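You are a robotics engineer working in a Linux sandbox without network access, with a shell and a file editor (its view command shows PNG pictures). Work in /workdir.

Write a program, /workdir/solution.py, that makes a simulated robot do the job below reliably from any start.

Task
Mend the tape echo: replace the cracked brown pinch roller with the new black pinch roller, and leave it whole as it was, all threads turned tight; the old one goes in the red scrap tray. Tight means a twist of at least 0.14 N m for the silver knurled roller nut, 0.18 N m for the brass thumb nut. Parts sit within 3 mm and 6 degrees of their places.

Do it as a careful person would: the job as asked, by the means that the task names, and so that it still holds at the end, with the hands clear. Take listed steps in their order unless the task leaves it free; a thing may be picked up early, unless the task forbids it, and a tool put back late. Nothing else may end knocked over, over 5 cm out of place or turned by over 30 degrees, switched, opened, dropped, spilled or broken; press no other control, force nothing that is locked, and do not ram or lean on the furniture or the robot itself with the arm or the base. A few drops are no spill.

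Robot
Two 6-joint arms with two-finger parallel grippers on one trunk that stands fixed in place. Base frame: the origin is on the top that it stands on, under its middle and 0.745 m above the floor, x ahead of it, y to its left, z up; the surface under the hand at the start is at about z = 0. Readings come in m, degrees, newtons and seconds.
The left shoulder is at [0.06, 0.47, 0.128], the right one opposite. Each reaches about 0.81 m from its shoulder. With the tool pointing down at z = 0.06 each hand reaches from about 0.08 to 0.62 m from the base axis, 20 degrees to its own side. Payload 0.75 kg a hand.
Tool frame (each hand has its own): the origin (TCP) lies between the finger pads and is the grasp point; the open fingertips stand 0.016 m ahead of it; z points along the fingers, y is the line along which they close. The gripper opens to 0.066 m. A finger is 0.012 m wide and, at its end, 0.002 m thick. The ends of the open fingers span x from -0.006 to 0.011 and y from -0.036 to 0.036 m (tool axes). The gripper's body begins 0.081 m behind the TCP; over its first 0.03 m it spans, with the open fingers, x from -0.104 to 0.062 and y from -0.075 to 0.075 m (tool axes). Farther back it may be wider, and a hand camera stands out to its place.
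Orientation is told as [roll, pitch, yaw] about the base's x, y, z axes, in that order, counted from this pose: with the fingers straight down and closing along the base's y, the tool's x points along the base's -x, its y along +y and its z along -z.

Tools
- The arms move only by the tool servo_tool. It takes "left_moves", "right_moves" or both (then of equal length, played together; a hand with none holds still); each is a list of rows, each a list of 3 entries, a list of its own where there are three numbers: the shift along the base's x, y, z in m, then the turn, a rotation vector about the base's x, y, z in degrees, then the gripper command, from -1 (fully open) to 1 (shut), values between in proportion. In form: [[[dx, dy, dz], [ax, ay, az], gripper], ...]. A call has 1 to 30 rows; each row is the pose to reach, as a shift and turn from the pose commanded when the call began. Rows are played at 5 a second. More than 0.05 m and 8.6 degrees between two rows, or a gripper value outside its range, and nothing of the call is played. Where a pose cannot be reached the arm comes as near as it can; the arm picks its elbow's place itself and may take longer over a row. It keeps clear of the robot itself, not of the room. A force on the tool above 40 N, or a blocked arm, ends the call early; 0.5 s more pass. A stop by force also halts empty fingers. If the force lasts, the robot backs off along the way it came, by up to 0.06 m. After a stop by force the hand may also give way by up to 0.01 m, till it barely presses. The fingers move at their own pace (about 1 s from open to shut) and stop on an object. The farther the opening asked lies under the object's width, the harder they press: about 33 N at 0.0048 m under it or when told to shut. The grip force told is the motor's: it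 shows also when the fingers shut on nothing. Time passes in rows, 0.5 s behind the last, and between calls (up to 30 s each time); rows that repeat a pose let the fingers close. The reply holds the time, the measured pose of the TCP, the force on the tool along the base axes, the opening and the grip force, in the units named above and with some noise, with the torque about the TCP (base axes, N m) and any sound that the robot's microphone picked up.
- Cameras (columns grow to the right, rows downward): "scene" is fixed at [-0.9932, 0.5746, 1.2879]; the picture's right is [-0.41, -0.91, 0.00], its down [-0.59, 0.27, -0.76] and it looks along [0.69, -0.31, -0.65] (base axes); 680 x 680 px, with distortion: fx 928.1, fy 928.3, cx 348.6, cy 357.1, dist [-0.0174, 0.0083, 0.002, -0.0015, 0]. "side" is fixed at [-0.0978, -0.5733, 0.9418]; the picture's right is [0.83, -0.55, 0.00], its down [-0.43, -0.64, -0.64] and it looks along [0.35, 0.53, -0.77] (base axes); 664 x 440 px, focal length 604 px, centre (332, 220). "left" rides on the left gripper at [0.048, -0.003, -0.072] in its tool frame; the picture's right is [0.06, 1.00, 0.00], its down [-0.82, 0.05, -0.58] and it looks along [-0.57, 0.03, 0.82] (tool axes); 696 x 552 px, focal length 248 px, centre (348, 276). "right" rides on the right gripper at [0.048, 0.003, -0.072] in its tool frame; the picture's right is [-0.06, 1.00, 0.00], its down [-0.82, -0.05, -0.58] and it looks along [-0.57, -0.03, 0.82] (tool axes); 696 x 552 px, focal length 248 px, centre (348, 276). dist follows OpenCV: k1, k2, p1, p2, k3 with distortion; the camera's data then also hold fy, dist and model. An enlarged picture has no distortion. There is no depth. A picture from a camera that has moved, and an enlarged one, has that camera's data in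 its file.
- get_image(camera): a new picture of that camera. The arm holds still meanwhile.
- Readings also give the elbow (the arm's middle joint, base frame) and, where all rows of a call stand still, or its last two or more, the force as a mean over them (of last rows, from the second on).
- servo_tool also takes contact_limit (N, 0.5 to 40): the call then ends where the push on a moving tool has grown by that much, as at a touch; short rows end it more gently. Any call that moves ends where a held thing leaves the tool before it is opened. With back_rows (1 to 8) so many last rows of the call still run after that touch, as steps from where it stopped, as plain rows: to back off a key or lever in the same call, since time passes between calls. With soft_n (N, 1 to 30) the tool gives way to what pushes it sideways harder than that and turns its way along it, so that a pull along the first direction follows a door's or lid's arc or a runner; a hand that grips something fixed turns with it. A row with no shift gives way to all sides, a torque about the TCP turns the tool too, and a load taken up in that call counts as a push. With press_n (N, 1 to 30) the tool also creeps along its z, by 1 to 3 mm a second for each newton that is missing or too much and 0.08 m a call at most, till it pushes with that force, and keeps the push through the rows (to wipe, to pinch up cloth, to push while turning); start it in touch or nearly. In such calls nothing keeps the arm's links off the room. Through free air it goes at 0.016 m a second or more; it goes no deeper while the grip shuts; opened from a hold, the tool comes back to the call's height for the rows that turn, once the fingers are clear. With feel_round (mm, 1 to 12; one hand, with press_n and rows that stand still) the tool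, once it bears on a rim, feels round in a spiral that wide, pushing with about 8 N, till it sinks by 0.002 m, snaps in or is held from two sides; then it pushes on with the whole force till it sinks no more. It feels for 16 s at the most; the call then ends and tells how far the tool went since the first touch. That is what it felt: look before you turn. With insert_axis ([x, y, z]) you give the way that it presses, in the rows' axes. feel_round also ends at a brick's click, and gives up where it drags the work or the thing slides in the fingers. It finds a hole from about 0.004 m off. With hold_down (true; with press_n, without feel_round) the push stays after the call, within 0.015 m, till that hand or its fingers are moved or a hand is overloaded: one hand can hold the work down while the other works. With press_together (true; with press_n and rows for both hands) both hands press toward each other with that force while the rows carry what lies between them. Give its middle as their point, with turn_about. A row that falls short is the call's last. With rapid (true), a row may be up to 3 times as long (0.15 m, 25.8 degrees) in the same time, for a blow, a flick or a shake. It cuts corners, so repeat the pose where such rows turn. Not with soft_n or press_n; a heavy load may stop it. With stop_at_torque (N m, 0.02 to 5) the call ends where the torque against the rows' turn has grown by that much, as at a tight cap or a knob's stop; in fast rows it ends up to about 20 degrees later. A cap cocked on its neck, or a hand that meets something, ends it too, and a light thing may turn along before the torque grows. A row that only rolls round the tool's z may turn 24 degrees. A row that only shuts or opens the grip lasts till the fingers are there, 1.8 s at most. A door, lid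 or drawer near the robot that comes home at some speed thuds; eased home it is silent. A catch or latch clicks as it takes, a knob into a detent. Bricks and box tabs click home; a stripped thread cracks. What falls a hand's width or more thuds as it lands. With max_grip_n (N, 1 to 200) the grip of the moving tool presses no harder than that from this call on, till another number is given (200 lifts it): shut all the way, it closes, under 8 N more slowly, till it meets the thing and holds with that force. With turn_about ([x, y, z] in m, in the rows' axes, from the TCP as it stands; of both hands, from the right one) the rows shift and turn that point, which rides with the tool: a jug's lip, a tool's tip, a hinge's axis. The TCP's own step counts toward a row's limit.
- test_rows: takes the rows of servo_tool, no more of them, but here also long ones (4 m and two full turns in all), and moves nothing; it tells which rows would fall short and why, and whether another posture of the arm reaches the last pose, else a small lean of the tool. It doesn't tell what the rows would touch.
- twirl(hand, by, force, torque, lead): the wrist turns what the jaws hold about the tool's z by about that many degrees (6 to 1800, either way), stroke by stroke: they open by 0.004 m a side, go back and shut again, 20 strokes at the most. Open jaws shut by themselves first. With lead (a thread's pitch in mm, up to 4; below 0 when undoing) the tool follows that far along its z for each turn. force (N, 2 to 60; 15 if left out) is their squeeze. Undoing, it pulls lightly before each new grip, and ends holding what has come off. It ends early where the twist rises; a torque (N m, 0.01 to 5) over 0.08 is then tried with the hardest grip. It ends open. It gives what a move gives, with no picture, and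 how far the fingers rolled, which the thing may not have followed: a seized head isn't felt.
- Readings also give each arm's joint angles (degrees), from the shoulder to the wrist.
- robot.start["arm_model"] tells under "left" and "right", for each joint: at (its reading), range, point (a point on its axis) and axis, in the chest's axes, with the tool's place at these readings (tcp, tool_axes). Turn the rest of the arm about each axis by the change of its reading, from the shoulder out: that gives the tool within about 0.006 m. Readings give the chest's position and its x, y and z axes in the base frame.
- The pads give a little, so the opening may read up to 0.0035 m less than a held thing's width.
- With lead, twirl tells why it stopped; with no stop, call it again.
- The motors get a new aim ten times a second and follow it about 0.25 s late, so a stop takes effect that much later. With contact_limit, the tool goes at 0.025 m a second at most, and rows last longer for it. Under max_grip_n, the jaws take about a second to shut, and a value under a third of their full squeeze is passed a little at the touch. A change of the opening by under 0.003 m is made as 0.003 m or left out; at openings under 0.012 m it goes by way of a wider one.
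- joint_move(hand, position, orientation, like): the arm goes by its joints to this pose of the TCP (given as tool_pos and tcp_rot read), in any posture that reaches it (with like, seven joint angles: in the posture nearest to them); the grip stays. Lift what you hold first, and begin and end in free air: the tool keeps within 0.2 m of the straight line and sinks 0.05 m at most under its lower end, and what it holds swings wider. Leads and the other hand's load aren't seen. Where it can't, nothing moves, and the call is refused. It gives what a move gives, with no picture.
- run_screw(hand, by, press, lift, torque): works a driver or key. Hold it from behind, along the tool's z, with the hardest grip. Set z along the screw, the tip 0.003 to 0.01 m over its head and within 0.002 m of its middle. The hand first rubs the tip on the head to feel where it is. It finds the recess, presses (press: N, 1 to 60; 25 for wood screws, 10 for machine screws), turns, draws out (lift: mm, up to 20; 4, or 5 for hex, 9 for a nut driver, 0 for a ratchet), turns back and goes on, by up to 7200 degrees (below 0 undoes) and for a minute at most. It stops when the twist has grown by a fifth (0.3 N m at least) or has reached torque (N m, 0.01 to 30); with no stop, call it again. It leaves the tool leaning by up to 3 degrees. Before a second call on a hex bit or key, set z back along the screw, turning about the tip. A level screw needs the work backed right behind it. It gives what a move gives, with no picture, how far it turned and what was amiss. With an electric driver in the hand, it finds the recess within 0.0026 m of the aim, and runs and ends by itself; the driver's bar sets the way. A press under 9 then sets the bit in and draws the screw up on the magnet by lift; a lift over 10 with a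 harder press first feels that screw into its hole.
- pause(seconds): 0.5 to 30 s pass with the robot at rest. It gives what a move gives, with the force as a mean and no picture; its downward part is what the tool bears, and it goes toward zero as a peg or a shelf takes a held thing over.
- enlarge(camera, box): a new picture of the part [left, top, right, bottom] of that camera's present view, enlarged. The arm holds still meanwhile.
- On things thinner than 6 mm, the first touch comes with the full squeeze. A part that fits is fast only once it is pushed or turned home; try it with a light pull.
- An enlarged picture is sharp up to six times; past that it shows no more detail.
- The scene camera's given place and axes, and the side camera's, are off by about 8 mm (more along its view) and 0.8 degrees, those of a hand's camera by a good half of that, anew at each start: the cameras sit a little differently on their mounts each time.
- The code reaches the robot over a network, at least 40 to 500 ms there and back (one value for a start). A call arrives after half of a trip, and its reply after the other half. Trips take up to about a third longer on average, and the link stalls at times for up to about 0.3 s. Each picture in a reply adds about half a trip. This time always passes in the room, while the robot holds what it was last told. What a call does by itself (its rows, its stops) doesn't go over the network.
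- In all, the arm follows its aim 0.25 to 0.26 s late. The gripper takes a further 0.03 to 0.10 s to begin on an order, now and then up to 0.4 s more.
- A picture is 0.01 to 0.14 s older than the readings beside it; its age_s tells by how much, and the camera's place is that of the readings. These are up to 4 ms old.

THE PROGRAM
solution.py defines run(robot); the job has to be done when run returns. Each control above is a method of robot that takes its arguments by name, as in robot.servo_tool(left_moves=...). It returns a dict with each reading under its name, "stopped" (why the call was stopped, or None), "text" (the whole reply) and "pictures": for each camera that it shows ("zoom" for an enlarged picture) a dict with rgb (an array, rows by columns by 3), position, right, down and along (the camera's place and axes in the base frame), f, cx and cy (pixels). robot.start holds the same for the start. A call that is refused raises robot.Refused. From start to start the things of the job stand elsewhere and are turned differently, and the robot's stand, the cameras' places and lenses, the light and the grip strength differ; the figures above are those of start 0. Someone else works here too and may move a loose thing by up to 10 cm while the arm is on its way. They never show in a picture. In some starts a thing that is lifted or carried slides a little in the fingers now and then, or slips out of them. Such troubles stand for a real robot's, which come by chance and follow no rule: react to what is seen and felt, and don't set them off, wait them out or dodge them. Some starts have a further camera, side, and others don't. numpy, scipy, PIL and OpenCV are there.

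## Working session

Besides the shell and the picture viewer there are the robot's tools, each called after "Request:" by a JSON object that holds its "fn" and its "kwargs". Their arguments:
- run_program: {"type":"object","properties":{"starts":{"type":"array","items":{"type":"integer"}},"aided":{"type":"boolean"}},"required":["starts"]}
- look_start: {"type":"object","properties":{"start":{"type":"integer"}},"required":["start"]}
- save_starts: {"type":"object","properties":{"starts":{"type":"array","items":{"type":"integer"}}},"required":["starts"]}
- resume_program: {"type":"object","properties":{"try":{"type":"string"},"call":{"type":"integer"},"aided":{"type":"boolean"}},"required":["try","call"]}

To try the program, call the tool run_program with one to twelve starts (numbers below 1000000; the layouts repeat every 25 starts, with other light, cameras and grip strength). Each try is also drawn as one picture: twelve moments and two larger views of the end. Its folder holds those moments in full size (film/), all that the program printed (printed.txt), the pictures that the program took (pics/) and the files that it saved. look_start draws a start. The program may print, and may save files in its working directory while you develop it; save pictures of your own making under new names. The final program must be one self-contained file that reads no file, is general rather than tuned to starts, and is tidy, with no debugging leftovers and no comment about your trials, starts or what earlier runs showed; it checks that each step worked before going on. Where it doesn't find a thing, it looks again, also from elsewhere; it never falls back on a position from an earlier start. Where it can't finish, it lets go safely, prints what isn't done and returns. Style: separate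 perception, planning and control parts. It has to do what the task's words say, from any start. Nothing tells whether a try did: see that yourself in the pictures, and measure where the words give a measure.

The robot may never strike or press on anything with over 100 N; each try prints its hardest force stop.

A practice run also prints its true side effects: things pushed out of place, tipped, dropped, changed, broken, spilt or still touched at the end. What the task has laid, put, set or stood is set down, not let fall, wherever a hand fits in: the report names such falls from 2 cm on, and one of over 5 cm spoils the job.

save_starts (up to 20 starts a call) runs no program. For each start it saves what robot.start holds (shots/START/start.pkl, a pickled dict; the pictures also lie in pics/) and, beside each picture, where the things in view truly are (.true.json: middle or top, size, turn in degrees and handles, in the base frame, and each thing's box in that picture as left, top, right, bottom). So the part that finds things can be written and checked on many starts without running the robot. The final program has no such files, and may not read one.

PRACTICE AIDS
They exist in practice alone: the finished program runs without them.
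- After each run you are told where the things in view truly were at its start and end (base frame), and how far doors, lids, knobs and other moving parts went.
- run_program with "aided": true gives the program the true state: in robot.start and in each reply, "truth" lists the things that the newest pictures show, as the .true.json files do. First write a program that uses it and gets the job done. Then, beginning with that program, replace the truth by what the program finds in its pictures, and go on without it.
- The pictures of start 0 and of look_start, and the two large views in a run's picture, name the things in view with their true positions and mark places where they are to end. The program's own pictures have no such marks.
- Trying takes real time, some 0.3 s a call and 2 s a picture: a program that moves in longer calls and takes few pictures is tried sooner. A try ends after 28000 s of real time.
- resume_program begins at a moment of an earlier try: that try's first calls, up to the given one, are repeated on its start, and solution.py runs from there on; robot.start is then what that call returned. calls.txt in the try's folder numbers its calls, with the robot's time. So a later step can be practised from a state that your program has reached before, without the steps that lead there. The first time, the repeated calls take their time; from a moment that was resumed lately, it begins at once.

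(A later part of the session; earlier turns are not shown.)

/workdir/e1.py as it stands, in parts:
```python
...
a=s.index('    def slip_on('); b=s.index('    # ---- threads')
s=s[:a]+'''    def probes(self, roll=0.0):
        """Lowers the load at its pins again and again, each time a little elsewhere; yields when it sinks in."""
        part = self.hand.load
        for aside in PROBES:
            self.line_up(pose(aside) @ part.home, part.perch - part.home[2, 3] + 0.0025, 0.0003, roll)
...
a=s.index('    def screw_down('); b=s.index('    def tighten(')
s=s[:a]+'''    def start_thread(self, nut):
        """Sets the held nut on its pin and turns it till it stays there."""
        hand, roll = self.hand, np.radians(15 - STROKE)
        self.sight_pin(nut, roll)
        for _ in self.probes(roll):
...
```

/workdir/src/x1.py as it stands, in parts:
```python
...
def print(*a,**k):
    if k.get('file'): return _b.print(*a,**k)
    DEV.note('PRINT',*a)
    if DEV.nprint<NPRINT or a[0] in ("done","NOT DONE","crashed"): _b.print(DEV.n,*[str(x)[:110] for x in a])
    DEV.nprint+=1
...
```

Request:
{"fn": "run_program", "kwargs": {"starts": [20,21,22,23,24,151,152,154,159,162,164,166]}}

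```text
start 20: the program ran to its end; ended at 1364 s after 789 calls; force stops 0; side effects: none; picture: runs/043_start20/film.png
truly, at the start (base frame, m): tape echo deck middle [0.295, -0.174, 0.069], turned -74.0 degrees; new black pinch roller middle [0.245, -0.448, 0.017], turned -110.0 degrees; green deck lid middle [0.318, -0.167, 0.109], turned -74.0 degrees; brass thumb nut middle [0.296, -0.094, 0.13], turned -74.0 degrees; brass thumb nut middle [0.339, -0.24, 0.131], turned -74.0 degrees; echo scrap top [0.198, 0.136, 0.004], turned -74.0 degrees; yellow tour t-shirt middle [0.357, 0.486, 0.031], its own corners (two of the hem, then the upper outer ends) [[0.368, 0.454, 0.009], [0.375, 0.48, 0.001], [0.443, 0.544, 0.001], [0.257, 0.458, 0.002]], the middle of its top edge [0.34, 0.529, 0.002], 21% lying open; spare part board middle [0.242, -0.415, 0.009], turned -86.0 degrees; tape echo leaflet middle [0.576, -0.396, 0.133], turned -91.0 degrees
truly, at the end (base frame, m): tape echo deck middle [0.295, -0.174, 0.069], turned -74.0 degrees; new black pinch roller middle [0.324, -0.19, 0.081], turned -50.0 degrees; white spacer collar middle [0.324, -0.19, 0.093], turned -96.0 degrees; green deck lid middle [0.318, -0.167, 0.109], turned -74.0 degrees; silver knurled roller nut middle [0.325, -0.19, 0.104], turned -33.0 degrees; brass thumb nut middle [0.296, -0.094, 0.131], turned -21.0 degrees; brass thumb nut middle [0.339, -0.24, 0.131], turned 9.0 degrees; cracked brown pinch roller middle [0.197, 0.135, 0.011], turned -113.0 degrees; echo scrap top [0.198, 0.136, 0.004], turned -74.0 degrees; yellow tour t-shirt middle [0.357, 0.486, 0.031], its own corners (two of the hem, then the upper outer ends) [[0.368, 0.454, 0.009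], [0.375, 0.48, 0.001], [0.443, 0.544, 0.001], [0.257, 0.458, 0.002]], the middle of its top edge [0.34, 0.529, 0.002], 21% lying open; spare part board middle [0.242, -0.414, 0.009], turned -86.0 degrees; tape echo leaflet middle [0.576, -0.396, 0.133], turned -91.0 degrees; red scrap tray middle [0.198, 0.136, 0.015], turned -74.0 degrees
The silver roller nut is tight: the wrist reads 0.23 N m.
The right brass thumb nut is tight: the wrist reads 0.29 N m.
The left brass thumb nut is tight: the wrist reads 0.28 N m.
Done: the tape echo has its new pinch roller, and the old one is in the scrap tray.

start 21: the program ran to its end; ended at 1496 s after 809 calls; force stops 0; side effects: none; picture: runs/043_start21/film.png
truly, at the start (base frame, m): tape echo deck middle [0.207, -0.169, 0.069], turned -76.0 degrees; new black pinch roller middle [0.2, -0.421, 0.015], turned 111.0 degrees; green deck lid middle [0.231, -0.164, 0.109], turned -76.0 degrees; brass thumb nut middle [0.212, -0.09, 0.13], turned -76.0 degrees; brass thumb nut middle [0.249, -0.237, 0.131], turned -76.0 degrees; echo scrap top [0.276, 0.14, 0.004], turned -111.0 degrees; yellow tour t-shirt middle [0.356, 0.486, 0.031], its own corners (two of the hem, then the upper outer ends) [[0.368, 0.454, 0.009], [0.375, 0.48, 0.001], [0.443, 0.544, 0.001], [0.257, 0.459, 0.002]], the middle of its top edge [0.34, 0.53, 0.002], 21% lying open; spare part board middle [0.248, -0.423, 0.009], turned -91.0 degrees; tape echo leaflet middle [0.527, -0.39, 0.133], turned -89.0 degrees
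truly, at the end (base frame, m): tape echo deck middle [0.207, -0.169, 0.069], turned -76.0 degrees; new black pinch roller middle [0.236, -0.187, 0.081], turned 143.0 degrees; green deck lid middle [0.232, -0.163, 0.109], turned -76.0 degrees; brass thumb nut middle [0.212, -0.09, 0.13], turned -31.0 degrees; brass thumb nut middle [0.249, -0.237, 0.131], turned -12.0 degrees; cracked brown pinch roller middle [0.276, 0.14, 0.011], turned -84.0 degrees; echo scrap top [0.276, 0.14, 0.004], turned -111.0 degrees; yellow tour t-shirt middle [0.356, 0.486, 0.031], its own corners (two of the hem, then the upper outer ends) [[0.368, 0.454, 0.009], [0.375, 0.48, 0.001], [0.443, 0.544, 0.001], [0.257, 0.459, 0.002]], the middle of its top edge [0.34, 0.53, 0.002], 21% lying open; spare part board middle [0.249, -0.423, 0.009], turned -91.0 degrees; tape echo leaflet middle [0.527, -0.39, 0.133], turned -89.0 degrees; red scrap tray middle [0.276, 0.14, 0.015], turned -111.0 degrees
The silver roller nut is tight: the wrist reads 0.23 N m.
The right brass thumb nut is tight: the wrist reads 0.29 N m.
The left brass thumb nut is tight: the wrist reads 0.32 N m.
Done: the tape echo has its new pinch roller, and the old one is in the scrap tray.

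start 22: the program ran to its end; ended at 1384 s after 755 calls; force stops 0; side effects: none; picture: runs/043_start22/film.png
truly, at the start (base frame, m): tape echo deck middle [0.244, -0.072, 0.069], turned -87.0 degrees; new black pinch roller middle [0.218, -0.339, 0.017], turned 102.0 degrees; green deck lid middle [0.268, -0.071, 0.109], turned -87.0 degrees; brass thumb nut middle [0.264, 0.005, 0.13], turned -87.0 degrees; brass thumb nut middle [0.271, -0.147, 0.131], turned -87.0 degrees; echo scrap top [0.22, 0.202, 0.004], turned -88.0 degrees; red scrap tray middle [0.22, 0.202, 0.015], turned -88.0 degrees; tape echo leaflet middle [0.489, -0.321, 0.133], turned -83.0 degrees; spare part board middle [0.238, -0.355, 0.009], turned -89.0 degrees
truly, at the end (base frame, m): tape echo deck middle [0.244, -0.072, 0.069], turned -87.0 degrees; new black pinch roller middle [0.269, -0.095, 0.081], turned 120.0 degrees; white spacer collar middle [0.269, -0.095, 0.093], turned 10.0 degrees; green deck lid middle [0.268, -0.072, 0.109], turned -87.0 degrees; silver knurled roller nut middle [0.269, -0.095, 0.104], turned -25.0 degrees; brass thumb nut middle [0.264, 0.005, 0.131], turned -41.0 degrees; brass thumb nut middle [0.271, -0.147, 0.131], turned -7.0 degrees; cracked brown pinch roller middle [0.219, 0.2, 0.011], turned -78.0 degrees; echo scrap top [0.22, 0.201, 0.004], turned -88.0 degrees; yellow tour t-shirt middle [0.357, 0.536, 0.031], its own corners (two of the hem, then the upper outer ends) [[0.368, 0.504, 0.009], [0.375, 0.53, 0.001], [0.443, 0.594, 0.001], [0.257, 0.508, 0.002]], the middle of its top edge [0.34, 0.579, 0.002], 21% lying open; tape echo leaflet middle [0.489, -0.321, 0.133], turned -83.0 degrees; spare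 part board middle [0.24, -0.356, 0.009], turned -89.0 degrees; red scrap tray middle [0.22, 0.201, 0.015], turned -88.0 degrees
The silver roller nut is tight: the wrist reads 0.23 N m.
The right brass thumb nut is tight: the wrist reads 0.28 N m.
The left brass thumb nut is tight: the wrist reads 0.28 N m.
Done: the tape echo has its new pinch roller, and the old one is in the scrap tray.

start 23: the program ran to its end; ended at 1386 s after 734 calls; force stops 0; side effects: none; picture: runs/043_start23/film.png
truly, at the start (base frame, m): tape echo deck middle [0.216, -0.13, 0.069], turned -94.0 degrees; new black pinch roller middle [0.204, -0.415, 0.017], turned 160.0 degrees; green deck lid middle [0.24, -0.132, 0.109], turned -94.0 degrees; brass thumb nut middle [0.245, -0.056, 0.13], turned -94.0 degrees; brass thumb nut middle [0.234, -0.208, 0.131], turned -94.0 degrees; echo scrap top [0.198, 0.122, 0.004], turned -120.0 degrees; tape echo leaflet middle [0.492, -0.345, 0.133], turned -78.0 degrees; yellow tour t-shirt middle [0.357, 0.486, 0.031], its own corners (two of the hem, then the upper outer ends) [[0.368, 0.454, 0.009], [0.375, 0.48, 0.001], [0.443, 0.544, 0.001], [0.257, 0.458, 0.002]], the middle of its top edge [0.34, 0.529, 0.002], 21% lying open; spare part board middle [0.218, -0.446, 0.009], turned -85.0 degrees
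truly, at the end (base frame, m): tape echo deck middle [0.216, -0.13, 0.069], turned -94.0 degrees; new black pinch roller middle [0.238, -0.156, 0.081], turned -160.0 degrees; white spacer collar middle [0.238, -0.156, 0.093], turned -112.0 degrees; green deck lid middle [0.24, -0.132, 0.109], turned -94.0 degrees; silver knurled roller nut middle [0.238, -0.156, 0.104], turned -33.0 degrees; black head cover middle [0.24, -0.132, 0.093], turned -94.0 degrees; brass thumb nut middle [0.245, -0.056, 0.13], turned -34.0 degrees; brass thumb nut middle [0.234, -0.208, 0.131], turned -47.0 degrees; cracked brown pinch roller middle [0.197, 0.119, 0.011], turned -95.0 degrees; echo scrap top [0.198, 0.122, 0.004], turned -120.0 degrees; yellow tour t-shirt middle [0.357, 0.486, 0.031], its own corners (two of the hem, then the upper outer ends) [[0.368, 0.454, 0.009], [0.375, 0.48, 0.001], [0.443, 0.544, 0.001], [0.257, 0.458, 0.002]], the middle of its top edge [0.34, 0.529, 0.002], 21% lying open; tape echo leaflet middle [0.492, -0.345, 0.133], turned -78.0 degrees; spare part board middle [0.218, -0.447, 0.009], turned -85.0 degrees; red scrap tray middle [0.198, 0.122, 0.015], turned -120.0 degrees
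The silver roller nut is tight: the wrist reads 0.24 N m.
The right brass thumb nut is tight: the wrist reads 0.28 N m.
The left brass thumb nut is tight: the wrist reads 0.31 N m.
Done: the tape echo has its new pinch roller, and the old one is in the scrap tray.

start 24: the program ran to its end; ended at 1734 s after 1084 calls; force stops 0; side effects: none; picture: runs/043_start24/film.png
truly, at the start (base frame, m): tape echo deck middle [0.297, -0.158, 0.069], turned -65.0 degrees; new black pinch roller middle [0.192, -0.363, 0.013], turned 57.0 degrees; green deck lid middle [0.319, -0.148, 0.109], turned -65.0 degrees; brass thumb nut middle [0.287, -0.079, 0.13], turned -65.0 degrees; brass thumb nut middle [0.35, -0.217, 0.131], turned -65.0 degrees; echo scrap top [0.245, 0.12, 0.004], turned -90.0 degrees; yellow tour t-shirt middle [0.357, 0.486, 0.031], its own corners (two of the hem, then the upper outer ends) [[0.368, 0.454, 0.009], [0.375, 0.48, 0.001], [0.443, 0.544, 0.001], [0.257, 0.458, 0.002]], the middle of its top edge [0.34, 0.529, 0.002], 21% lying open; spare part board middle [0.241, -0.407, 0.009], turned -94.0 degrees; tape echo leaflet middle [0.592, -0.339, 0.133], turned -84.0 degrees
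truly, at the end (base frame, m): tape echo deck middle [0.297, -0.158, 0.069], turned -65.0 degrees; new black pinch roller middle [0.328, -0.17, 0.081], turned -113.0 degrees; white spacer collar middle [0.329, -0.17, 0.093], turned -102.0 degrees; green deck lid middle [0.318, -0.147, 0.109], turned -65.0 degrees; silver knurled roller nut middle [0.329, -0.17, 0.104], turned -23.0 degrees; black head cover middle [0.319, -0.148, 0.093], turned -65.0 degrees; brass thumb nut middle [0.287, -0.079, 0.13], turned -19.0 degrees; brass thumb nut middle [0.35, -0.217, 0.131], turned -26.0 degrees; cracked brown pinch roller middle [0.249, 0.124, 0.011], turned -124.0 degrees; echo scrap top [0.25, 0.123, 0.004], turned -93.0 degrees; yellow tour t-shirt middle [0.357, 0.486, 0.031], its own corners (two of the hem, then the upper outer ends) [[0.368, 0.454, 0.009], [0.375, 0.48, 0.001], [0.443, 0.544, 0.001], [0.257, 0.458, 0.002]], the middle of its top edge [0.34, 0.529, 0.002], 21% lying open; spare part board middle [0.241, -0.407, 0.009], turned -94.0 degrees; tape echo leaflet middle [0.592, -0.339, 0.133], turned -84.0 degrees; red scrap tray middle [0.25, 0.123, 0.015], turned -93.0 degrees
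The silver roller nut is tight: the wrist reads 0.23 N m.
The right brass thumb nut is tight: the wrist reads 0.27 N m.
The left brass thumb nut is tight: the wrist reads 0.29 N m.
Done: the tape echo has its new pinch roller, and the old one is in the scrap tray.

start 151: the program ran to its end; ended at 1631 s after 893 calls; force stops 0; side effects: none; picture: runs/043_start151/film.png
truly, at the start (base frame, m): tape echo deck middle [0.275, -0.13, 0.069], turned -80.0 degrees; new black pinch roller middle [0.253, -0.448, 0.017], turned -53.0 degrees; green deck lid middle [0.298, -0.126, 0.109], turned -80.0 degrees; brass thumb nut middle [0.285, -0.051, 0.13], turned -80.0 degrees; brass thumb nut middle [0.311, -0.201, 0.131], turned -80.0 degrees; echo scrap top [0.232, 0.162, 0.004], turned -75.0 degrees; yellow tour t-shirt middle [0.357, 0.486, 0.031], its own corners (two of the hem, then the upper outer ends) [[0.368, 0.454, 0.009], [0.375, 0.48, 0.001], [0.443, 0.544, 0.001], [0.257, 0.458, 0.002]], the middle of its top edge [0.34, 0.529, 0.002], 21% lying open; spare part board middle [0.232, -0.421, 0.009], turned -105.0 degrees; tape echo leaflet middle [0.593, -0.345, 0.133], turned -93.0 degrees
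truly, at the end (base frame, m): tape echo deck middle [0.275, -0.13, 0.069], turned -80.0 degrees; new black pinch roller middle [0.302, -0.15, 0.081], turned -10.0 degrees; white spacer collar middle [0.302, -0.15, 0.093], turned -7.0 degrees; green deck lid middle [0.299, -0.126, 0.109], turned -80.0 degrees; silver knurled roller nut middle [0.302, -0.149, 0.104], turned -17.0 degrees; brass thumb nut middle [0.285, -0.051, 0.13], turned -77.0 degrees; brass thumb nut middle [0.311, -0.201, 0.131], turned -24.0 degrees; cracked brown pinch roller middle [0.232, 0.163, 0.011], turned -70.0 degrees; echo scrap top [0.233, 0.161, 0.004], turned -75.0 degrees; yellow tour t-shirt middle [0.357, 0.486, 0.031], its own corners (two of the hem, then the upper outer ends) [[0.368, 0.454, 0.009], [0.375, 0.48, 0.001], [0.443, 0.544, 0.001], [0.257, 0.458, 0.002]], the middle of its top edge [0.34, 0.529, 0.002], 21% lying open; spare part board middle [0.231, -0.42, 0.009], turned -105.0 degrees; tape echo leaflet middle [0.593, -0.345, 0.133], turned -93.0 degrees; red scrap tray middle [0.233, 0.161, 0.015], turned -75.0 degrees
The silver roller nut is tight: the wrist reads 0.23 N m.
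The right brass thumb nut is tight: the wrist reads 0.29 N m.
Setback: the left brass thumb nut has tipped in the fingers
The left brass thumb nut is tight: the wrist reads 0.30 N m.
Done: the tape echo has its new pinch roller, and the old one is in the scrap tray.

start 152: the program ran to its end; ended at 1424 s after 832 calls; force stops 0; side effects: none; picture: runs/043_start152/film.png
truly, at the start (base frame, m): tape echo deck middle [0.207, -0.132, 0.069], turned -54.0 degrees; new black pinch roller middle [0.295, -0.347, 0.012], turned 110.0 degrees; green deck lid middle [0.226, -0.118, 0.109], turned -54.0 degrees; brass thumb nut middle [0.181, -0.057, 0.13], turned -54.0 degrees; brass thumb nut middle [0.271, -0.18, 0.131], turned -54.0 degrees; echo scrap top [0.222, 0.119, 0.004], turned -95.0 degrees; yellow tour t-shirt middle [0.356, 0.486, 0.031], its own corners (two of the hem, then the upper outer ends) [[0.368, 0.454, 0.009], [0.375, 0.48, 0.001], [0.443, 0.544, 0.001], [0.257, 0.459, 0.002]], the middle of its top edge [0.34, 0.53, 0.002], 21% lying open; tape echo leaflet middle [0.512, -0.323, 0.133], turned -83.0 degrees; spare part board middle [0.245, -0.4, 0.009], turned -90.0 degrees
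truly, at the end (base frame, m): tape echo deck middle [0.207, -0.132, 0.069], turned -54.0 degrees; new black pinch roller middle [0.24, -0.138, 0.081], turned -65.0 degrees; white spacer collar middle [0.24, -0.138, 0.093], turned -64.0 degrees; green deck lid middle [0.226, -0.119, 0.109], turned -54.0 degrees; silver knurled roller nut middle [0.24, -0.138, 0.104], turned 23.0 degrees; brass thumb nut middle [0.181, -0.057, 0.13], turned 6.0 degrees; brass thumb nut middle [0.271, -0.18, 0.131], turned -35.0 degrees; cracked brown pinch roller middle [0.223, 0.117, 0.011], turned -86.0 degrees; echo scrap top [0.223, 0.118, 0.004], turned -95.0 degrees; yellow tour t-shirt middle [0.356, 0.486, 0.031], its own corners (two of the hem, then the upper outer ends) [[0.368, 0.454, 0.009], [0.375, 0.48, 0.001], [0.443, 0.544, 0.001], [0.257, 0.459, 0.002]], the middle of its top edge [0.34, 0.53, 0.002], 21% lying open; spare part board middle [0.245, -0.4, 0.009], turned -90.0 degrees; tape echo leaflet middle [0.512, -0.323, 0.133], turned -83.0 degrees; red scrap tray middle [0.223, 0.118, 0.015], turned -95.0 degrees
The silver roller nut is tight: the wrist reads 0.25 N m.
Setback: the right brass thumb nut has tipped in the fingers
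The right brass thumb nut is tight: the wrist reads 0.27 N m.
The left brass thumb nut is tight: the wrist reads 0.27 N m.
Done: the tape echo has its new pinch roller, and the old one is in the scrap tray.

start 154: the program ran to its end; ended at 1334 s after 730 calls; force stops 0; side effects: none; picture: runs/043_start154/film.png
truly, at the start (base frame, m): tape echo deck middle [0.28, -0.169, 0.069], turned -55.0 degrees; new black pinch roller middle [0.196, -0.458, 0.014], turned -8.0 degrees; green deck lid middle [0.3, -0.155, 0.109], turned -55.0 degrees; brass thumb nut middle [0.256, -0.093, 0.13], turned -55.0 degrees; brass thumb nut middle [0.344, -0.217, 0.131], turned -55.0 degrees; echo scrap top [0.228, 0.145, 0.004], turned -77.0 degrees; yellow tour t-shirt middle [0.357, 0.486, 0.031], its own corners (two of the hem, then the upper outer ends) [[0.368, 0.454, 0.009], [0.375, 0.48, 0.001], [0.443, 0.544, 0.001], [0.257, 0.458, 0.002]], the middle of its top edge [0.34, 0.529, 0.002], 21% lying open; spare part board middle [0.224, -0.414, 0.009], turned -103.0 degrees; tape echo leaflet middle [0.573, -0.382, 0.133], turned -88.0 degrees
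truly, at the end (base frame, m): tape echo deck middle [0.28, -0.169, 0.069], turned -55.0 degrees; new black pinch roller middle [0.313, -0.175, 0.081], turned 57.0 degrees; white spacer collar middle [0.314, -0.175, 0.093], turned -81.0 degrees; green deck lid middle [0.301, -0.155, 0.109], turned -55.0 degrees; silver knurled roller nut middle [0.314, -0.175, 0.104], turned 4.0 degrees; brass thumb nut middle [0.256, -0.093, 0.13], turned -5.0 degrees; brass thumb nut middle [0.344, -0.217, 0.131], turned 3.0 degrees; cracked brown pinch roller middle [0.228, 0.143, 0.011], turned -112.0 degrees; echo scrap top [0.229, 0.143, 0.004], turned -77.0 degrees; yellow tour t-shirt middle [0.357, 0.486, 0.031], its own corners (two of the hem, then the upper outer ends) [[0.368, 0.454, 0.009], [0.375, 0.48, 0.001], [0.443, 0.544, 0.001], [0.257, 0.458, 0.002]], the middle of its top edge [0.34, 0.529, 0.002], 21% lying open; spare part board middle [0.224, -0.414, 0.009], turned -103.0 degrees; tape echo leaflet middle [0.573, -0.382, 0.133], turned -88.0 degrees; red scrap tray middle [0.229, 0.143, 0.015], turned -77.0 degrees
The silver roller nut is tight: the wrist reads 0.23 N m.
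The right brass thumb nut is tight: the wrist reads 0.31 N m.
The left brass thumb nut is tight: the wrist reads 0.27 N m.
Done: the tape echo has its new pinch roller, and the old one is in the scrap tray.

start 159: the program ran to its end; ended at 1399 s after 734 calls; force stops 0; side effects: none; picture: runs/043_start159/film.png
truly, at the start (base frame, m): tape echo deck middle [0.208, -0.075, 0.069], turned -74.0 degrees; new black pinch roller middle [0.216, -0.332, 0.017], turned -130.0 degrees; green deck lid middle [0.231, -0.069, 0.109], turned -74.0 degrees; brass thumb nut middle [0.209, 0.004, 0.13], turned -74.0 degrees; brass thumb nut middle [0.252, -0.142, 0.131], turned -74.0 degrees; echo scrap top [0.151, 0.233, 0.004], turned -106.0 degrees; red scrap tray middle [0.151, 0.233, 0.015], turned -106.0 degrees; tape echo leaflet middle [0.468, -0.303, 0.133], turned -83.0 degrees; spare part board middle [0.189, -0.308, 0.009], turned -73.0 degrees
truly, at the end (base frame, m): tape echo deck middle [0.208, -0.076, 0.069], turned -74.0 degrees; new black pinch roller middle [0.237, -0.092, 0.081], turned -117.0 degrees; white spacer collar middle [0.238, -0.092, 0.093], turned -70.0 degrees; green deck lid middle [0.23, -0.068, 0.109], turned -74.0 degrees; silver knurled roller nut middle [0.237, -0.092, 0.104], turned -31.0 degrees; brass thumb nut middle [0.209, 0.004, 0.13], turned -45.0 degrees; brass thumb nut middle [0.252, -0.142, 0.131], turned -13.0 degrees; cracked brown pinch roller middle [0.149, 0.234, 0.011], turned -92.0 degrees; echo scrap top [0.151, 0.232, 0.004], turned -107.0 degrees; tape echo leaflet middle [0.468, -0.303, 0.133], turned -83.0 degrees; yellow tour t-shirt middle [0.307, 0.586, 0.031],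 its own corners (two of the hem, then the upper outer ends) [[0.318, 0.554, 0.009], [0.325, 0.58, 0.001], [0.393, 0.644, 0.001], [0.207, 0.559, 0.002]], the middle of its top edge [0.29, 0.629, 0.002], 21% lying open; spare part board middle [0.189, -0.308, 0.009], turned -73.0 degrees; red scrap tray middle [0.151, 0.232, 0.015], turned -107.0 degrees
The silver roller nut is tight: the wrist reads 0.26 N m.
Setback: the head cover is not where it was
The right brass thumb nut is tight: the wrist reads 0.27 N m.
The left brass thumb nut is tight: the wrist reads 0.32 N m.
Done: the tape echo has its new pinch roller, and the old one is in the scrap tray.

start 162: the program ran to its end; ended at 1737 s after 857 calls; force stops 0; side effects: none; picture: runs/043_start162/film.png
truly, at the start (base frame, m): tape echo deck middle [0.21, -0.06, 0.069], turned -104.0 degrees; new black pinch roller middle [0.228, -0.376, 0.014], turned 113.0 degrees; green deck lid middle [0.234, -0.066, 0.109], turned -104.0 degrees; brass thumb nut middle [0.252, 0.008, 0.13], turned -104.0 degrees; brass thumb nut middle [0.216, -0.14, 0.131], turned -104.0 degrees; echo scrap top [0.277, 0.208, 0.004], turned -67.0 degrees; red scrap tray middle [0.277, 0.208, 0.015], turned -67.0 degrees; spare part board middle [0.26, -0.328, 0.009], turned -65.0 degrees; tape echo leaflet middle [0.527, -0.374, 0.133], turned -78.0 degrees
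truly, at the end (base frame, m): tape echo deck middle [0.21, -0.06, 0.069], turned -104.0 degrees; new black pinch roller middle [0.228, -0.089, 0.081], turned 109.0 degrees; green deck lid middle [0.233, -0.065, 0.109], turned -104.0 degrees; black head cover middle [0.234, -0.066, 0.093], turned -104.0 degrees; brass thumb nut middle [0.252, 0.008, 0.13], turned -66.0 degrees; brass thumb nut middle [0.216, -0.14, 0.131], turned -42.0 degrees; cracked brown pinch roller middle [0.28, 0.209, 0.011], turned -83.0 degrees; echo scrap top [0.278, 0.207, 0.004], turned -67.0 degrees; yellow tour t-shirt middle [0.357, 0.536, 0.031], its own corners (two of the hem, then the upper outer ends) [[0.368, 0.504, 0.009], [0.375, 0.53, 0.001], [0.443, 0.594, 0.001], [0.257, 0.508, 0.002]], the middle of its top edge [0.34, 0.579, 0.002], 21% lying open; spare part board middle [0.26, -0.328, 0.009], turned -65.0 degrees; tape echo leaflet middle [0.527, -0.374, 0.133], turned -78.0 degrees; red scrap tray middle [0.278, 0.207, 0.015], turned -67.0 degrees
The silver roller nut is tight: the wrist reads 0.24 N m.
The right brass thumb nut is tight: the wrist reads 0.31 N m.
The left brass thumb nut is tight: the wrist reads 0.27 N m.
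Done: the tape echo has its new pinch roller, and the old one is in the scrap tray.

start 164: the program ran to its end; ended at 1390 s after 786 calls; force stops 0; side effects: none; picture: runs/043_start164/film.png
truly, at the start (base frame, m): tape echo deck middle [0.303, -0.168, 0.069], turned -75.0 degrees; new black pinch roller middle [0.209, -0.421, 0.017], turned 159.0 degrees; green deck lid middle [0.327, -0.161, 0.109], turned -75.0 degrees; brass thumb nut middle [0.307, -0.088, 0.13], turned -75.0 degrees; brass thumb nut middle [0.346, -0.235, 0.131], turned -75.0 degrees; echo scrap top [0.267, 0.158, 0.004], turned -109.0 degrees; yellow tour t-shirt middle [0.357, 0.486, 0.031], its own corners (two of the hem, then the upper outer ends) [[0.368, 0.454, 0.009], [0.375, 0.48, 0.001], [0.443, 0.544, 0.001], [0.257, 0.458, 0.002]], the middle of its top edge [0.34, 0.529, 0.002], 21% lying open; spare part board middle [0.246, -0.414, 0.009], turned -99.0 degrees; tape echo leaflet middle [0.591, -0.346, 0.133], turned -89.0 degrees
truly, at the end (base frame, m): tape echo deck middle [0.303, -0.168, 0.069], turned -75.0 degrees; new black pinch roller middle [0.333, -0.185, 0.081], turned -156.0 degrees; white spacer collar middle [0.333, -0.185, 0.093], turned -86.0 degrees; green deck lid middle [0.327, -0.16, 0.109], turned -75.0 degrees; silver knurled roller nut middle [0.333, -0.185, 0.104], turned -23.0 degrees; brass thumb nut middle [0.307, -0.088, 0.13], turned -8.0 degrees; brass thumb nut middle [0.346, -0.235, 0.131], turned -21.0 degrees; cracked brown pinch roller middle [0.268, 0.158, 0.011], turned -73.0 degrees; echo scrap top [0.267, 0.157, 0.004], turned -109.0 degrees; yellow tour t-shirt middle [0.357, 0.486, 0.031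], its own corners (two of the hem, then the upper outer ends) [[0.368, 0.454, 0.009], [0.375, 0.48, 0.001], [0.443, 0.544, 0.001], [0.257, 0.458, 0.002]], the middle of its top edge [0.34, 0.529, 0.002], 21% lying open; spare part board middle [0.246, -0.414, 0.009], turned -99.0 degrees; tape echo leaflet middle [0.591, -0.346, 0.133], turned -89.0 degrees; red scrap tray middle [0.267, 0.157, 0.015], turned -109.0 degrees
The silver roller nut is tight: the wrist reads 0.24 N m.
The right brass thumb nut is tight: the wrist reads 0.30 N m.
The left brass thumb nut is tight: the wrist reads 0.30 N m.
Done: the tape echo has its new pinch roller, and the old one is in the scrap tray.

start 166: the program ran to its end; ended at 1428 s after 827 calls; force stops 0; side effects: none; picture: runs/043_start166/film.png
truly, at the start (base frame, m): tape echo deck middle [0.209, -0.078, 0.069], turned -110.0 degrees; new black pinch roller middle [0.293, -0.279, 0.015], turned 43.0 degrees; green deck lid middle [0.232, -0.086, 0.109], turned -110.0 degrees; brass thumb nut middle [0.257, -0.015, 0.13], turned -110.0 degrees; brass thumb nut middle [0.206, -0.158, 0.131], turned -110.0 degrees; echo scrap top [0.194, 0.219, 0.004], turned -70.0 degrees; red scrap tray middle [0.194, 0.219, 0.015], turned -70.0 degrees; spare part board middle [0.245, -0.3, 0.009], turned -90.0 degrees; tape echo leaflet middle [0.546, -0.34, 0.133], turned -96.0 degrees
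truly, at the end (base frame, m): tape echo deck middle [0.209, -0.078, 0.069], turned -110.0 degrees; new black pinch roller middle [0.223, -0.109, 0.081], turned -57.0 degrees; white spacer collar middle [0.223, -0.109, 0.093], turned -119.0 degrees; green deck lid middle [0.231, -0.087, 0.109], turned -110.0 degrees; black head cover middle [0.232, -0.087, 0.093], turned -110.0 degrees; brass thumb nut middle [0.257, -0.015, 0.13], turned -67.0 degrees; brass thumb nut middle [0.206, -0.158, 0.131], turned -47.0 degrees; cracked brown pinch roller middle [0.193, 0.221, 0.011], turned -96.0 degrees; echo scrap top [0.194, 0.218, 0.004], turned -70.0 degrees; yellow tour t-shirt middle [0.357, 0.586, 0.031], its own corners (two of the hem, then the upper outer ends) [[0.368, 0.554, 0.009], [0.375, 0.58, 0.001], [0.443, 0.644, 0.001], [0.257, 0.558, 0.002]], the middle of its top edge [0.34, 0.629, 0.002], 21% lying open; spare part board middle [0.245, -0.3, 0.009], turned -90.0 degrees; tape echo leaflet middle [0.546, -0.34, 0.133], turned -96.0 degrees; red scrap tray middle [0.194, 0.218, 0.015], turned -70.0 degrees
The silver roller nut is tight: the wrist reads 0.23 N m.
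The right brass thumb nut is tight: the wrist reads 0.28 N m.
The left brass thumb nut is tight: the wrist reads 0.29 N m.
Done: the tape echo has its new pinch roller, and the old one is in the scrap tray.
```

```bash
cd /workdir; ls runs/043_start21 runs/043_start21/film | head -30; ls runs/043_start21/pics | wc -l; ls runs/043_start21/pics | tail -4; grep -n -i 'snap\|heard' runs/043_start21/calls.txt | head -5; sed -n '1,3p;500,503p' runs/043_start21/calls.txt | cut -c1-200
```

```text
runs/043_start21:
calls.txt
film
film.png
pics
printed.txt
solution.py

runs/043_start21/film:
00_0s.png
01_54s.png
02_103s.png
03_166s.png
04_232s.png
05_366s.png
06_503s.png
07_731s.png
08_857s.png
09_1058s.png
10_1237s.png
11_1496s.png
322
856_right.json
856_right.png
869_right.json
869_right.png
1 0.9 s joint_move
2 3.6 s servo_tool
3 3.7 s get_image
500 939.4 s get_image
501 941.1 s servo_tool
502 942.4 s servo_tool
503 943.9 s servo_tool
```

View /workdir/runs/043_start21/film.png

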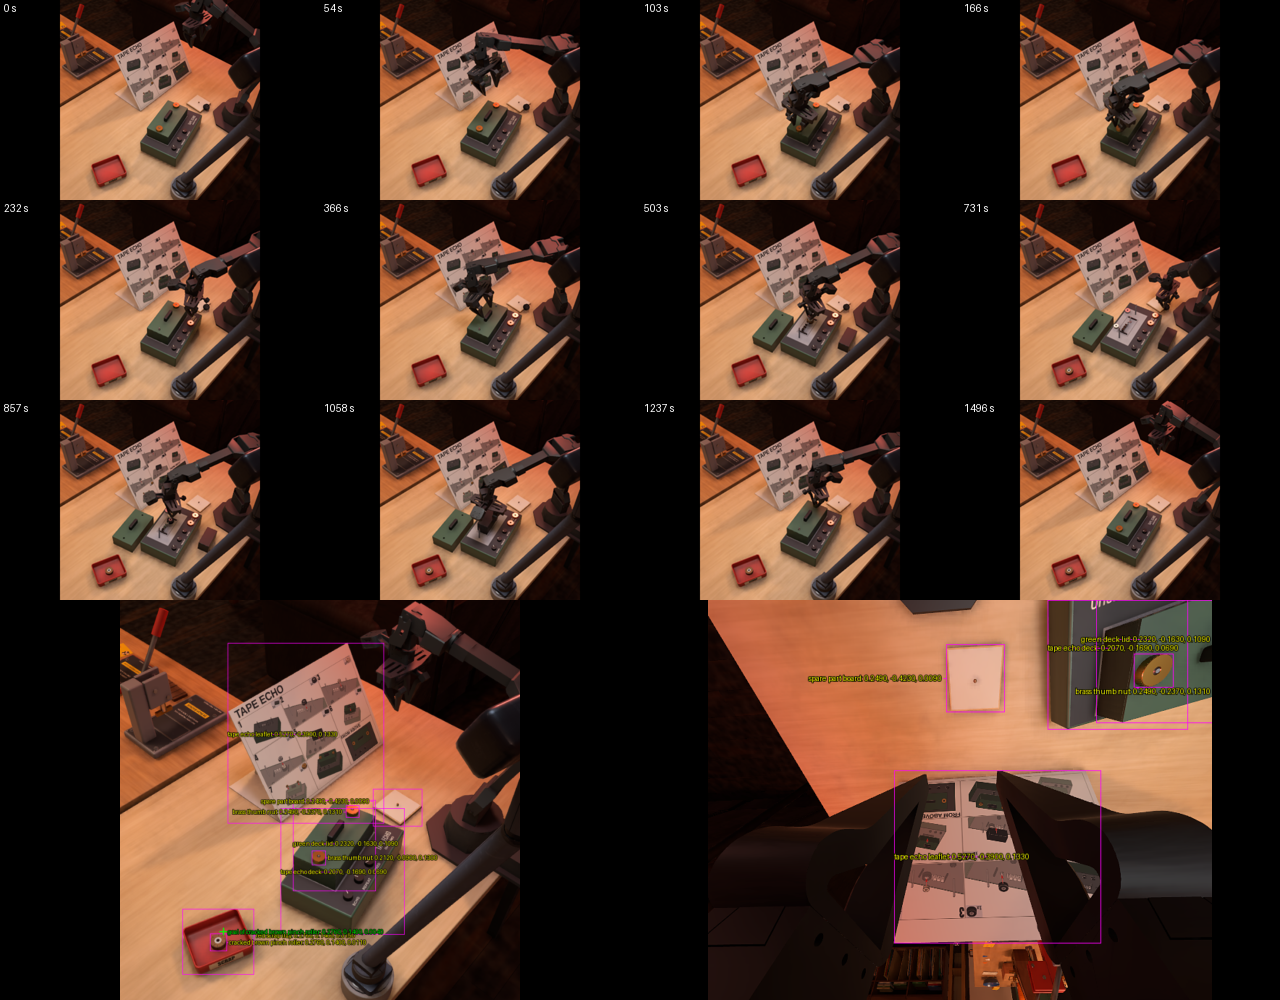

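```bash
cd /workdir && cat runs/043_start21/pics/856_right.json | tr -d ' \n' | cut -c1-600; echo; cat > t103.py <<'EOF'
import glob,re,os,json,cv2,numpy as np
rows=[]
for s in (20,21,22,23,24,151,152,154,159,162,164,166):
    run=f'runs/043_start{s}'
    calls=[l.split() for l in open(run+'/calls.txt') if l[0].isdigit()]
    shots=[c for c in calls if c[3] in('get_image','enlarge')]
    files=[f for f in sorted(glob.glob(run+'/pics/*.png'),key=lambda f:int(os.path.basename(f).split('_')[0])) if not os.path.basename(f).startswith('000')]
    gaps=[(int(b[0])-int(a[0])-1,float(b[1])-float(a[1]),k+1,float(b[1])) for k,(a,b) in enumerate(zip(shots,shots[1:]))]
    print(s,len(shots),len(files),[(n,k,int(t)) for n,d,k,t in gaps if n>=13 and t>700])
EOF
python3 t103.py
```

```text
{"position":[0.246,-0.0568,0.2143],"right":[0.7596,-0.6502,0.0142],"down":[-0.5276,-0.6034,0.598],"along":[-0.3803,-0.4616,-0.8014],"f":247.8,"cx":348.0,"cy":276.0,"age_s":0.021}

20 154 154 []
21 157 157 []
22 146 146 [(13, 87, 789), (13, 105, 974), (14, 111, 1034), (13, 130, 1226)]
23 151 151 [(13, 150, 1380)]
24 210 210 [(14, 109, 946), (13, 209, 1729)]
151 171 171 [(14, 133, 1304), (13, 170, 1626)]
152 167 167 [(13, 107, 895), (13, 120, 988), (13, 123, 1021)]
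154 162 162 [(13, 119, 953)]
159 147 147 [(15, 104, 954), (14, 114, 1053)]
162 158 158 [(13, 110, 1174), (14, 113, 1213), (15, 121, 1299)]
164 155 155 [(13, 122, 1069), (14, 154, 1385)]
166 166 166 [(18, 131, 1085)]
```

```bash
cd /workdir && cat > t103.py <<'EOF'
import glob,re,os,json,cv2,numpy as np
C={20:(.318,-.167),21:(.231,-.164),22:(.268,-.071),23:(.24,-.132),24:(.319,-.148),151:(.298,-.126),152:(.226,-.118),154:(.3,-.155),159:(.231,-.069),162:(.234,-.066),164:(.327,-.161),166:(.232,-.086)}
tiles=[]
for s,c in C.items():
    run=f'runs/043_start{s}'
    files=[f for f in sorted(glob.glob(run+'/pics/*_right.png'),key=lambda f:int(os.path.basename(f).split('_')[0]))]
    groups=[]; prev=False
    for f in files:
        j=json.load(open(f[:-4]+'.json')); tcp=np.array(j['position'])+.0865*np.array(j['along'])
        over=np.hypot(*(tcp[:2]-c))<.047 and tcp[2]>.11
        if over and not prev: groups.append([])
        if over: groups[-1].append((f,j))
        prev=over
    pair=[]
    for g in groups[-3:-1]:
        f,j=g[-1]; im=cv2.imread(f)
        im=cv2.resize(im[70:370,198:498],(240,240),interpolation=cv2.INTER_AREA)
        im=(255*(im/255.)**.65).astype(np.uint8)
        cv2.putText(im,f'{s}:{os.path.basename(f)[:4]}',(4,16),0,.5,(0,255,255),1); pair.append(im)
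    tiles.append(np.hstack(pair))
cv2.imwrite('v.png',np.vstack([np.hstack(tiles[i:i+3]) for i in range(0,12,3)]))
EOF
python3 t103.py
```

```text
(no output)
```

View /workdir/v.png

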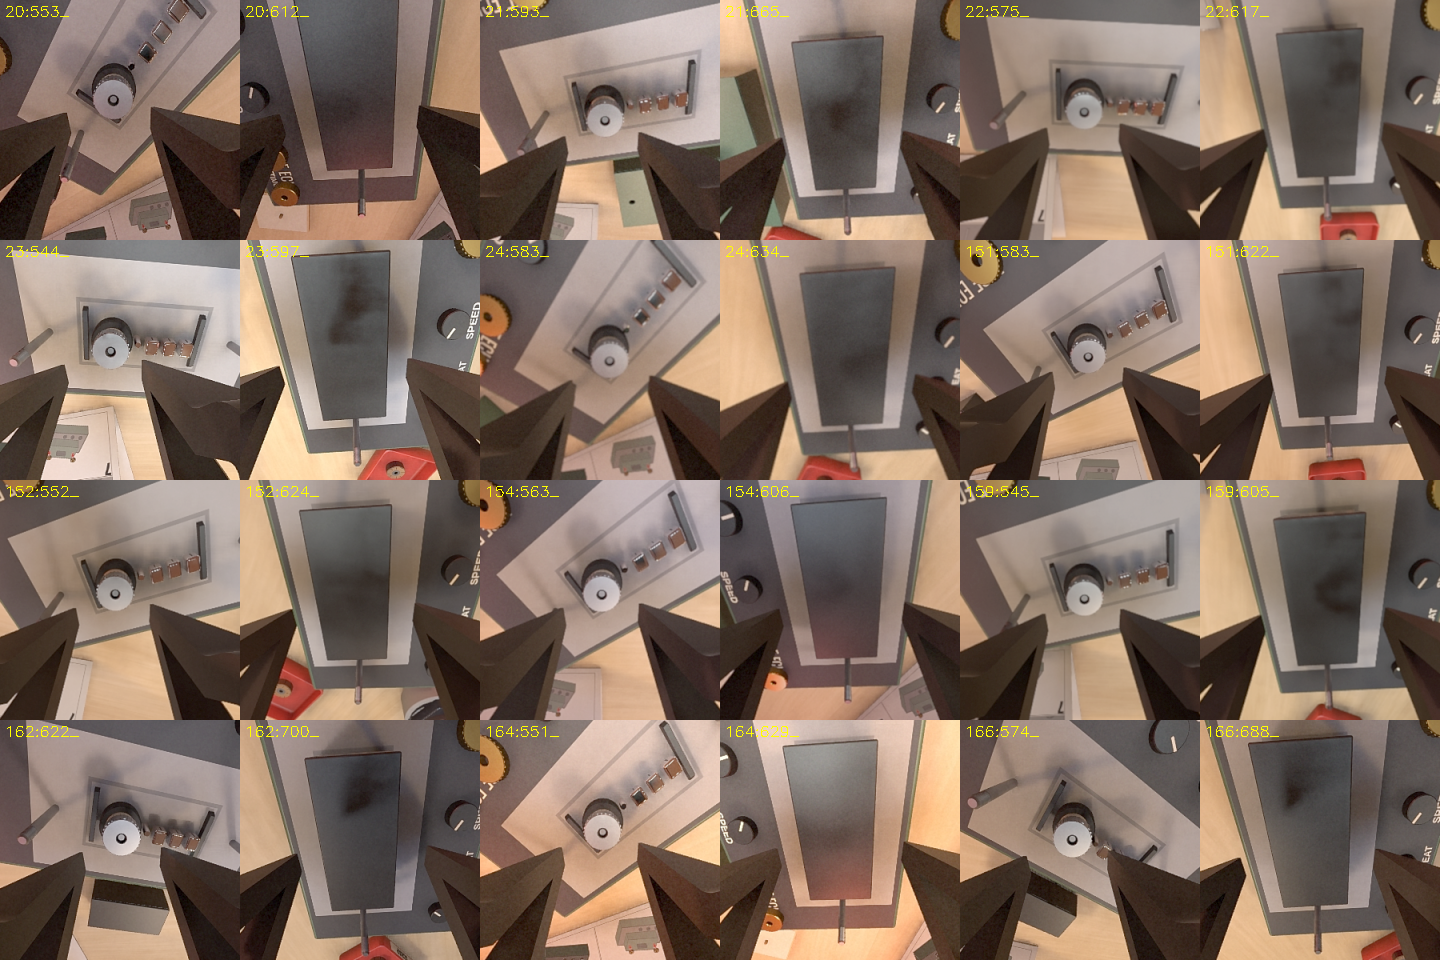

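```bash
cd /workdir && cmp solution.py runs/043_start159/solution.py && echo "solution.py = the one that ran" && cat > t104.py <<'EOF'
import glob,os,json,cv2,numpy as np
run='runs/043_start159'
files=sorted(glob.glob(run+'/pics/*_right.png'),key=lambda f:int(os.path.basename(f).split('_')[0]))
info=[]
for f in files:
    j=json.load(open(f[:-4]+'.json')); info.append((int(os.path.basename(f).split('_')[0]),f,np.array(j['position'])+.0865*np.array(j['along'])))
after=[i for i in info if 545<i[0]<590]
for n,f,t in after: print(n,np.round(t,3))
left=[i for i in info if i[0]<400 and np.hypot(*(i[2]-after[0][2])[:2])<.02 and abs(i[2][2]-after[0][2][2])<.02]
print([(n,np.round(t,3).tolist()) for n,f,t in left])
ims=[]
for n,f,t in left[-1:]+after[:2]:
    im=cv2.resize(cv2.imread(f),(464,368)); cv2.putText(im,str(n),(4,18),0,.6,(0,255,255),1); ims.append(im)
cv2.imwrite('v.png',np.hstack(ims))
EOF
python3 t104.py
```

```text
solution.py = the one that ran
548 [ 0.07  -0.255  0.091]
552 [ 0.074 -0.219  0.219]
555 [ 0.095 -0.225  0.086]
558 [ 0.096 -0.204  0.093]
561 [ 0.094 -0.206  0.067]
571 [ 0.235 -0.066  0.13 ]
577 [ 0.231 -0.07   0.121]
583 [ 0.231 -0.07   0.123]
589 [ 0.231 -0.071  0.123]
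[(259, [0.072, -0.255, 0.093])]
```

View /workdir/v.png

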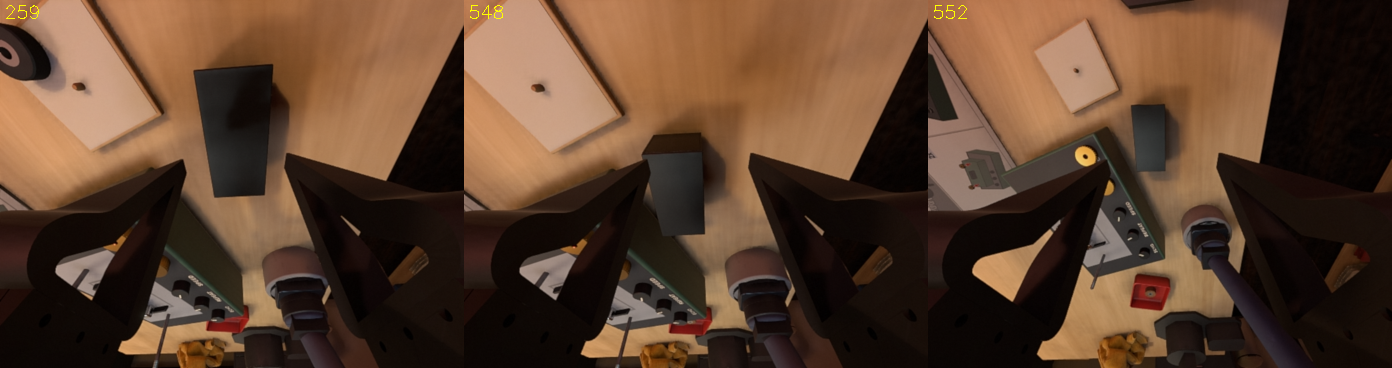

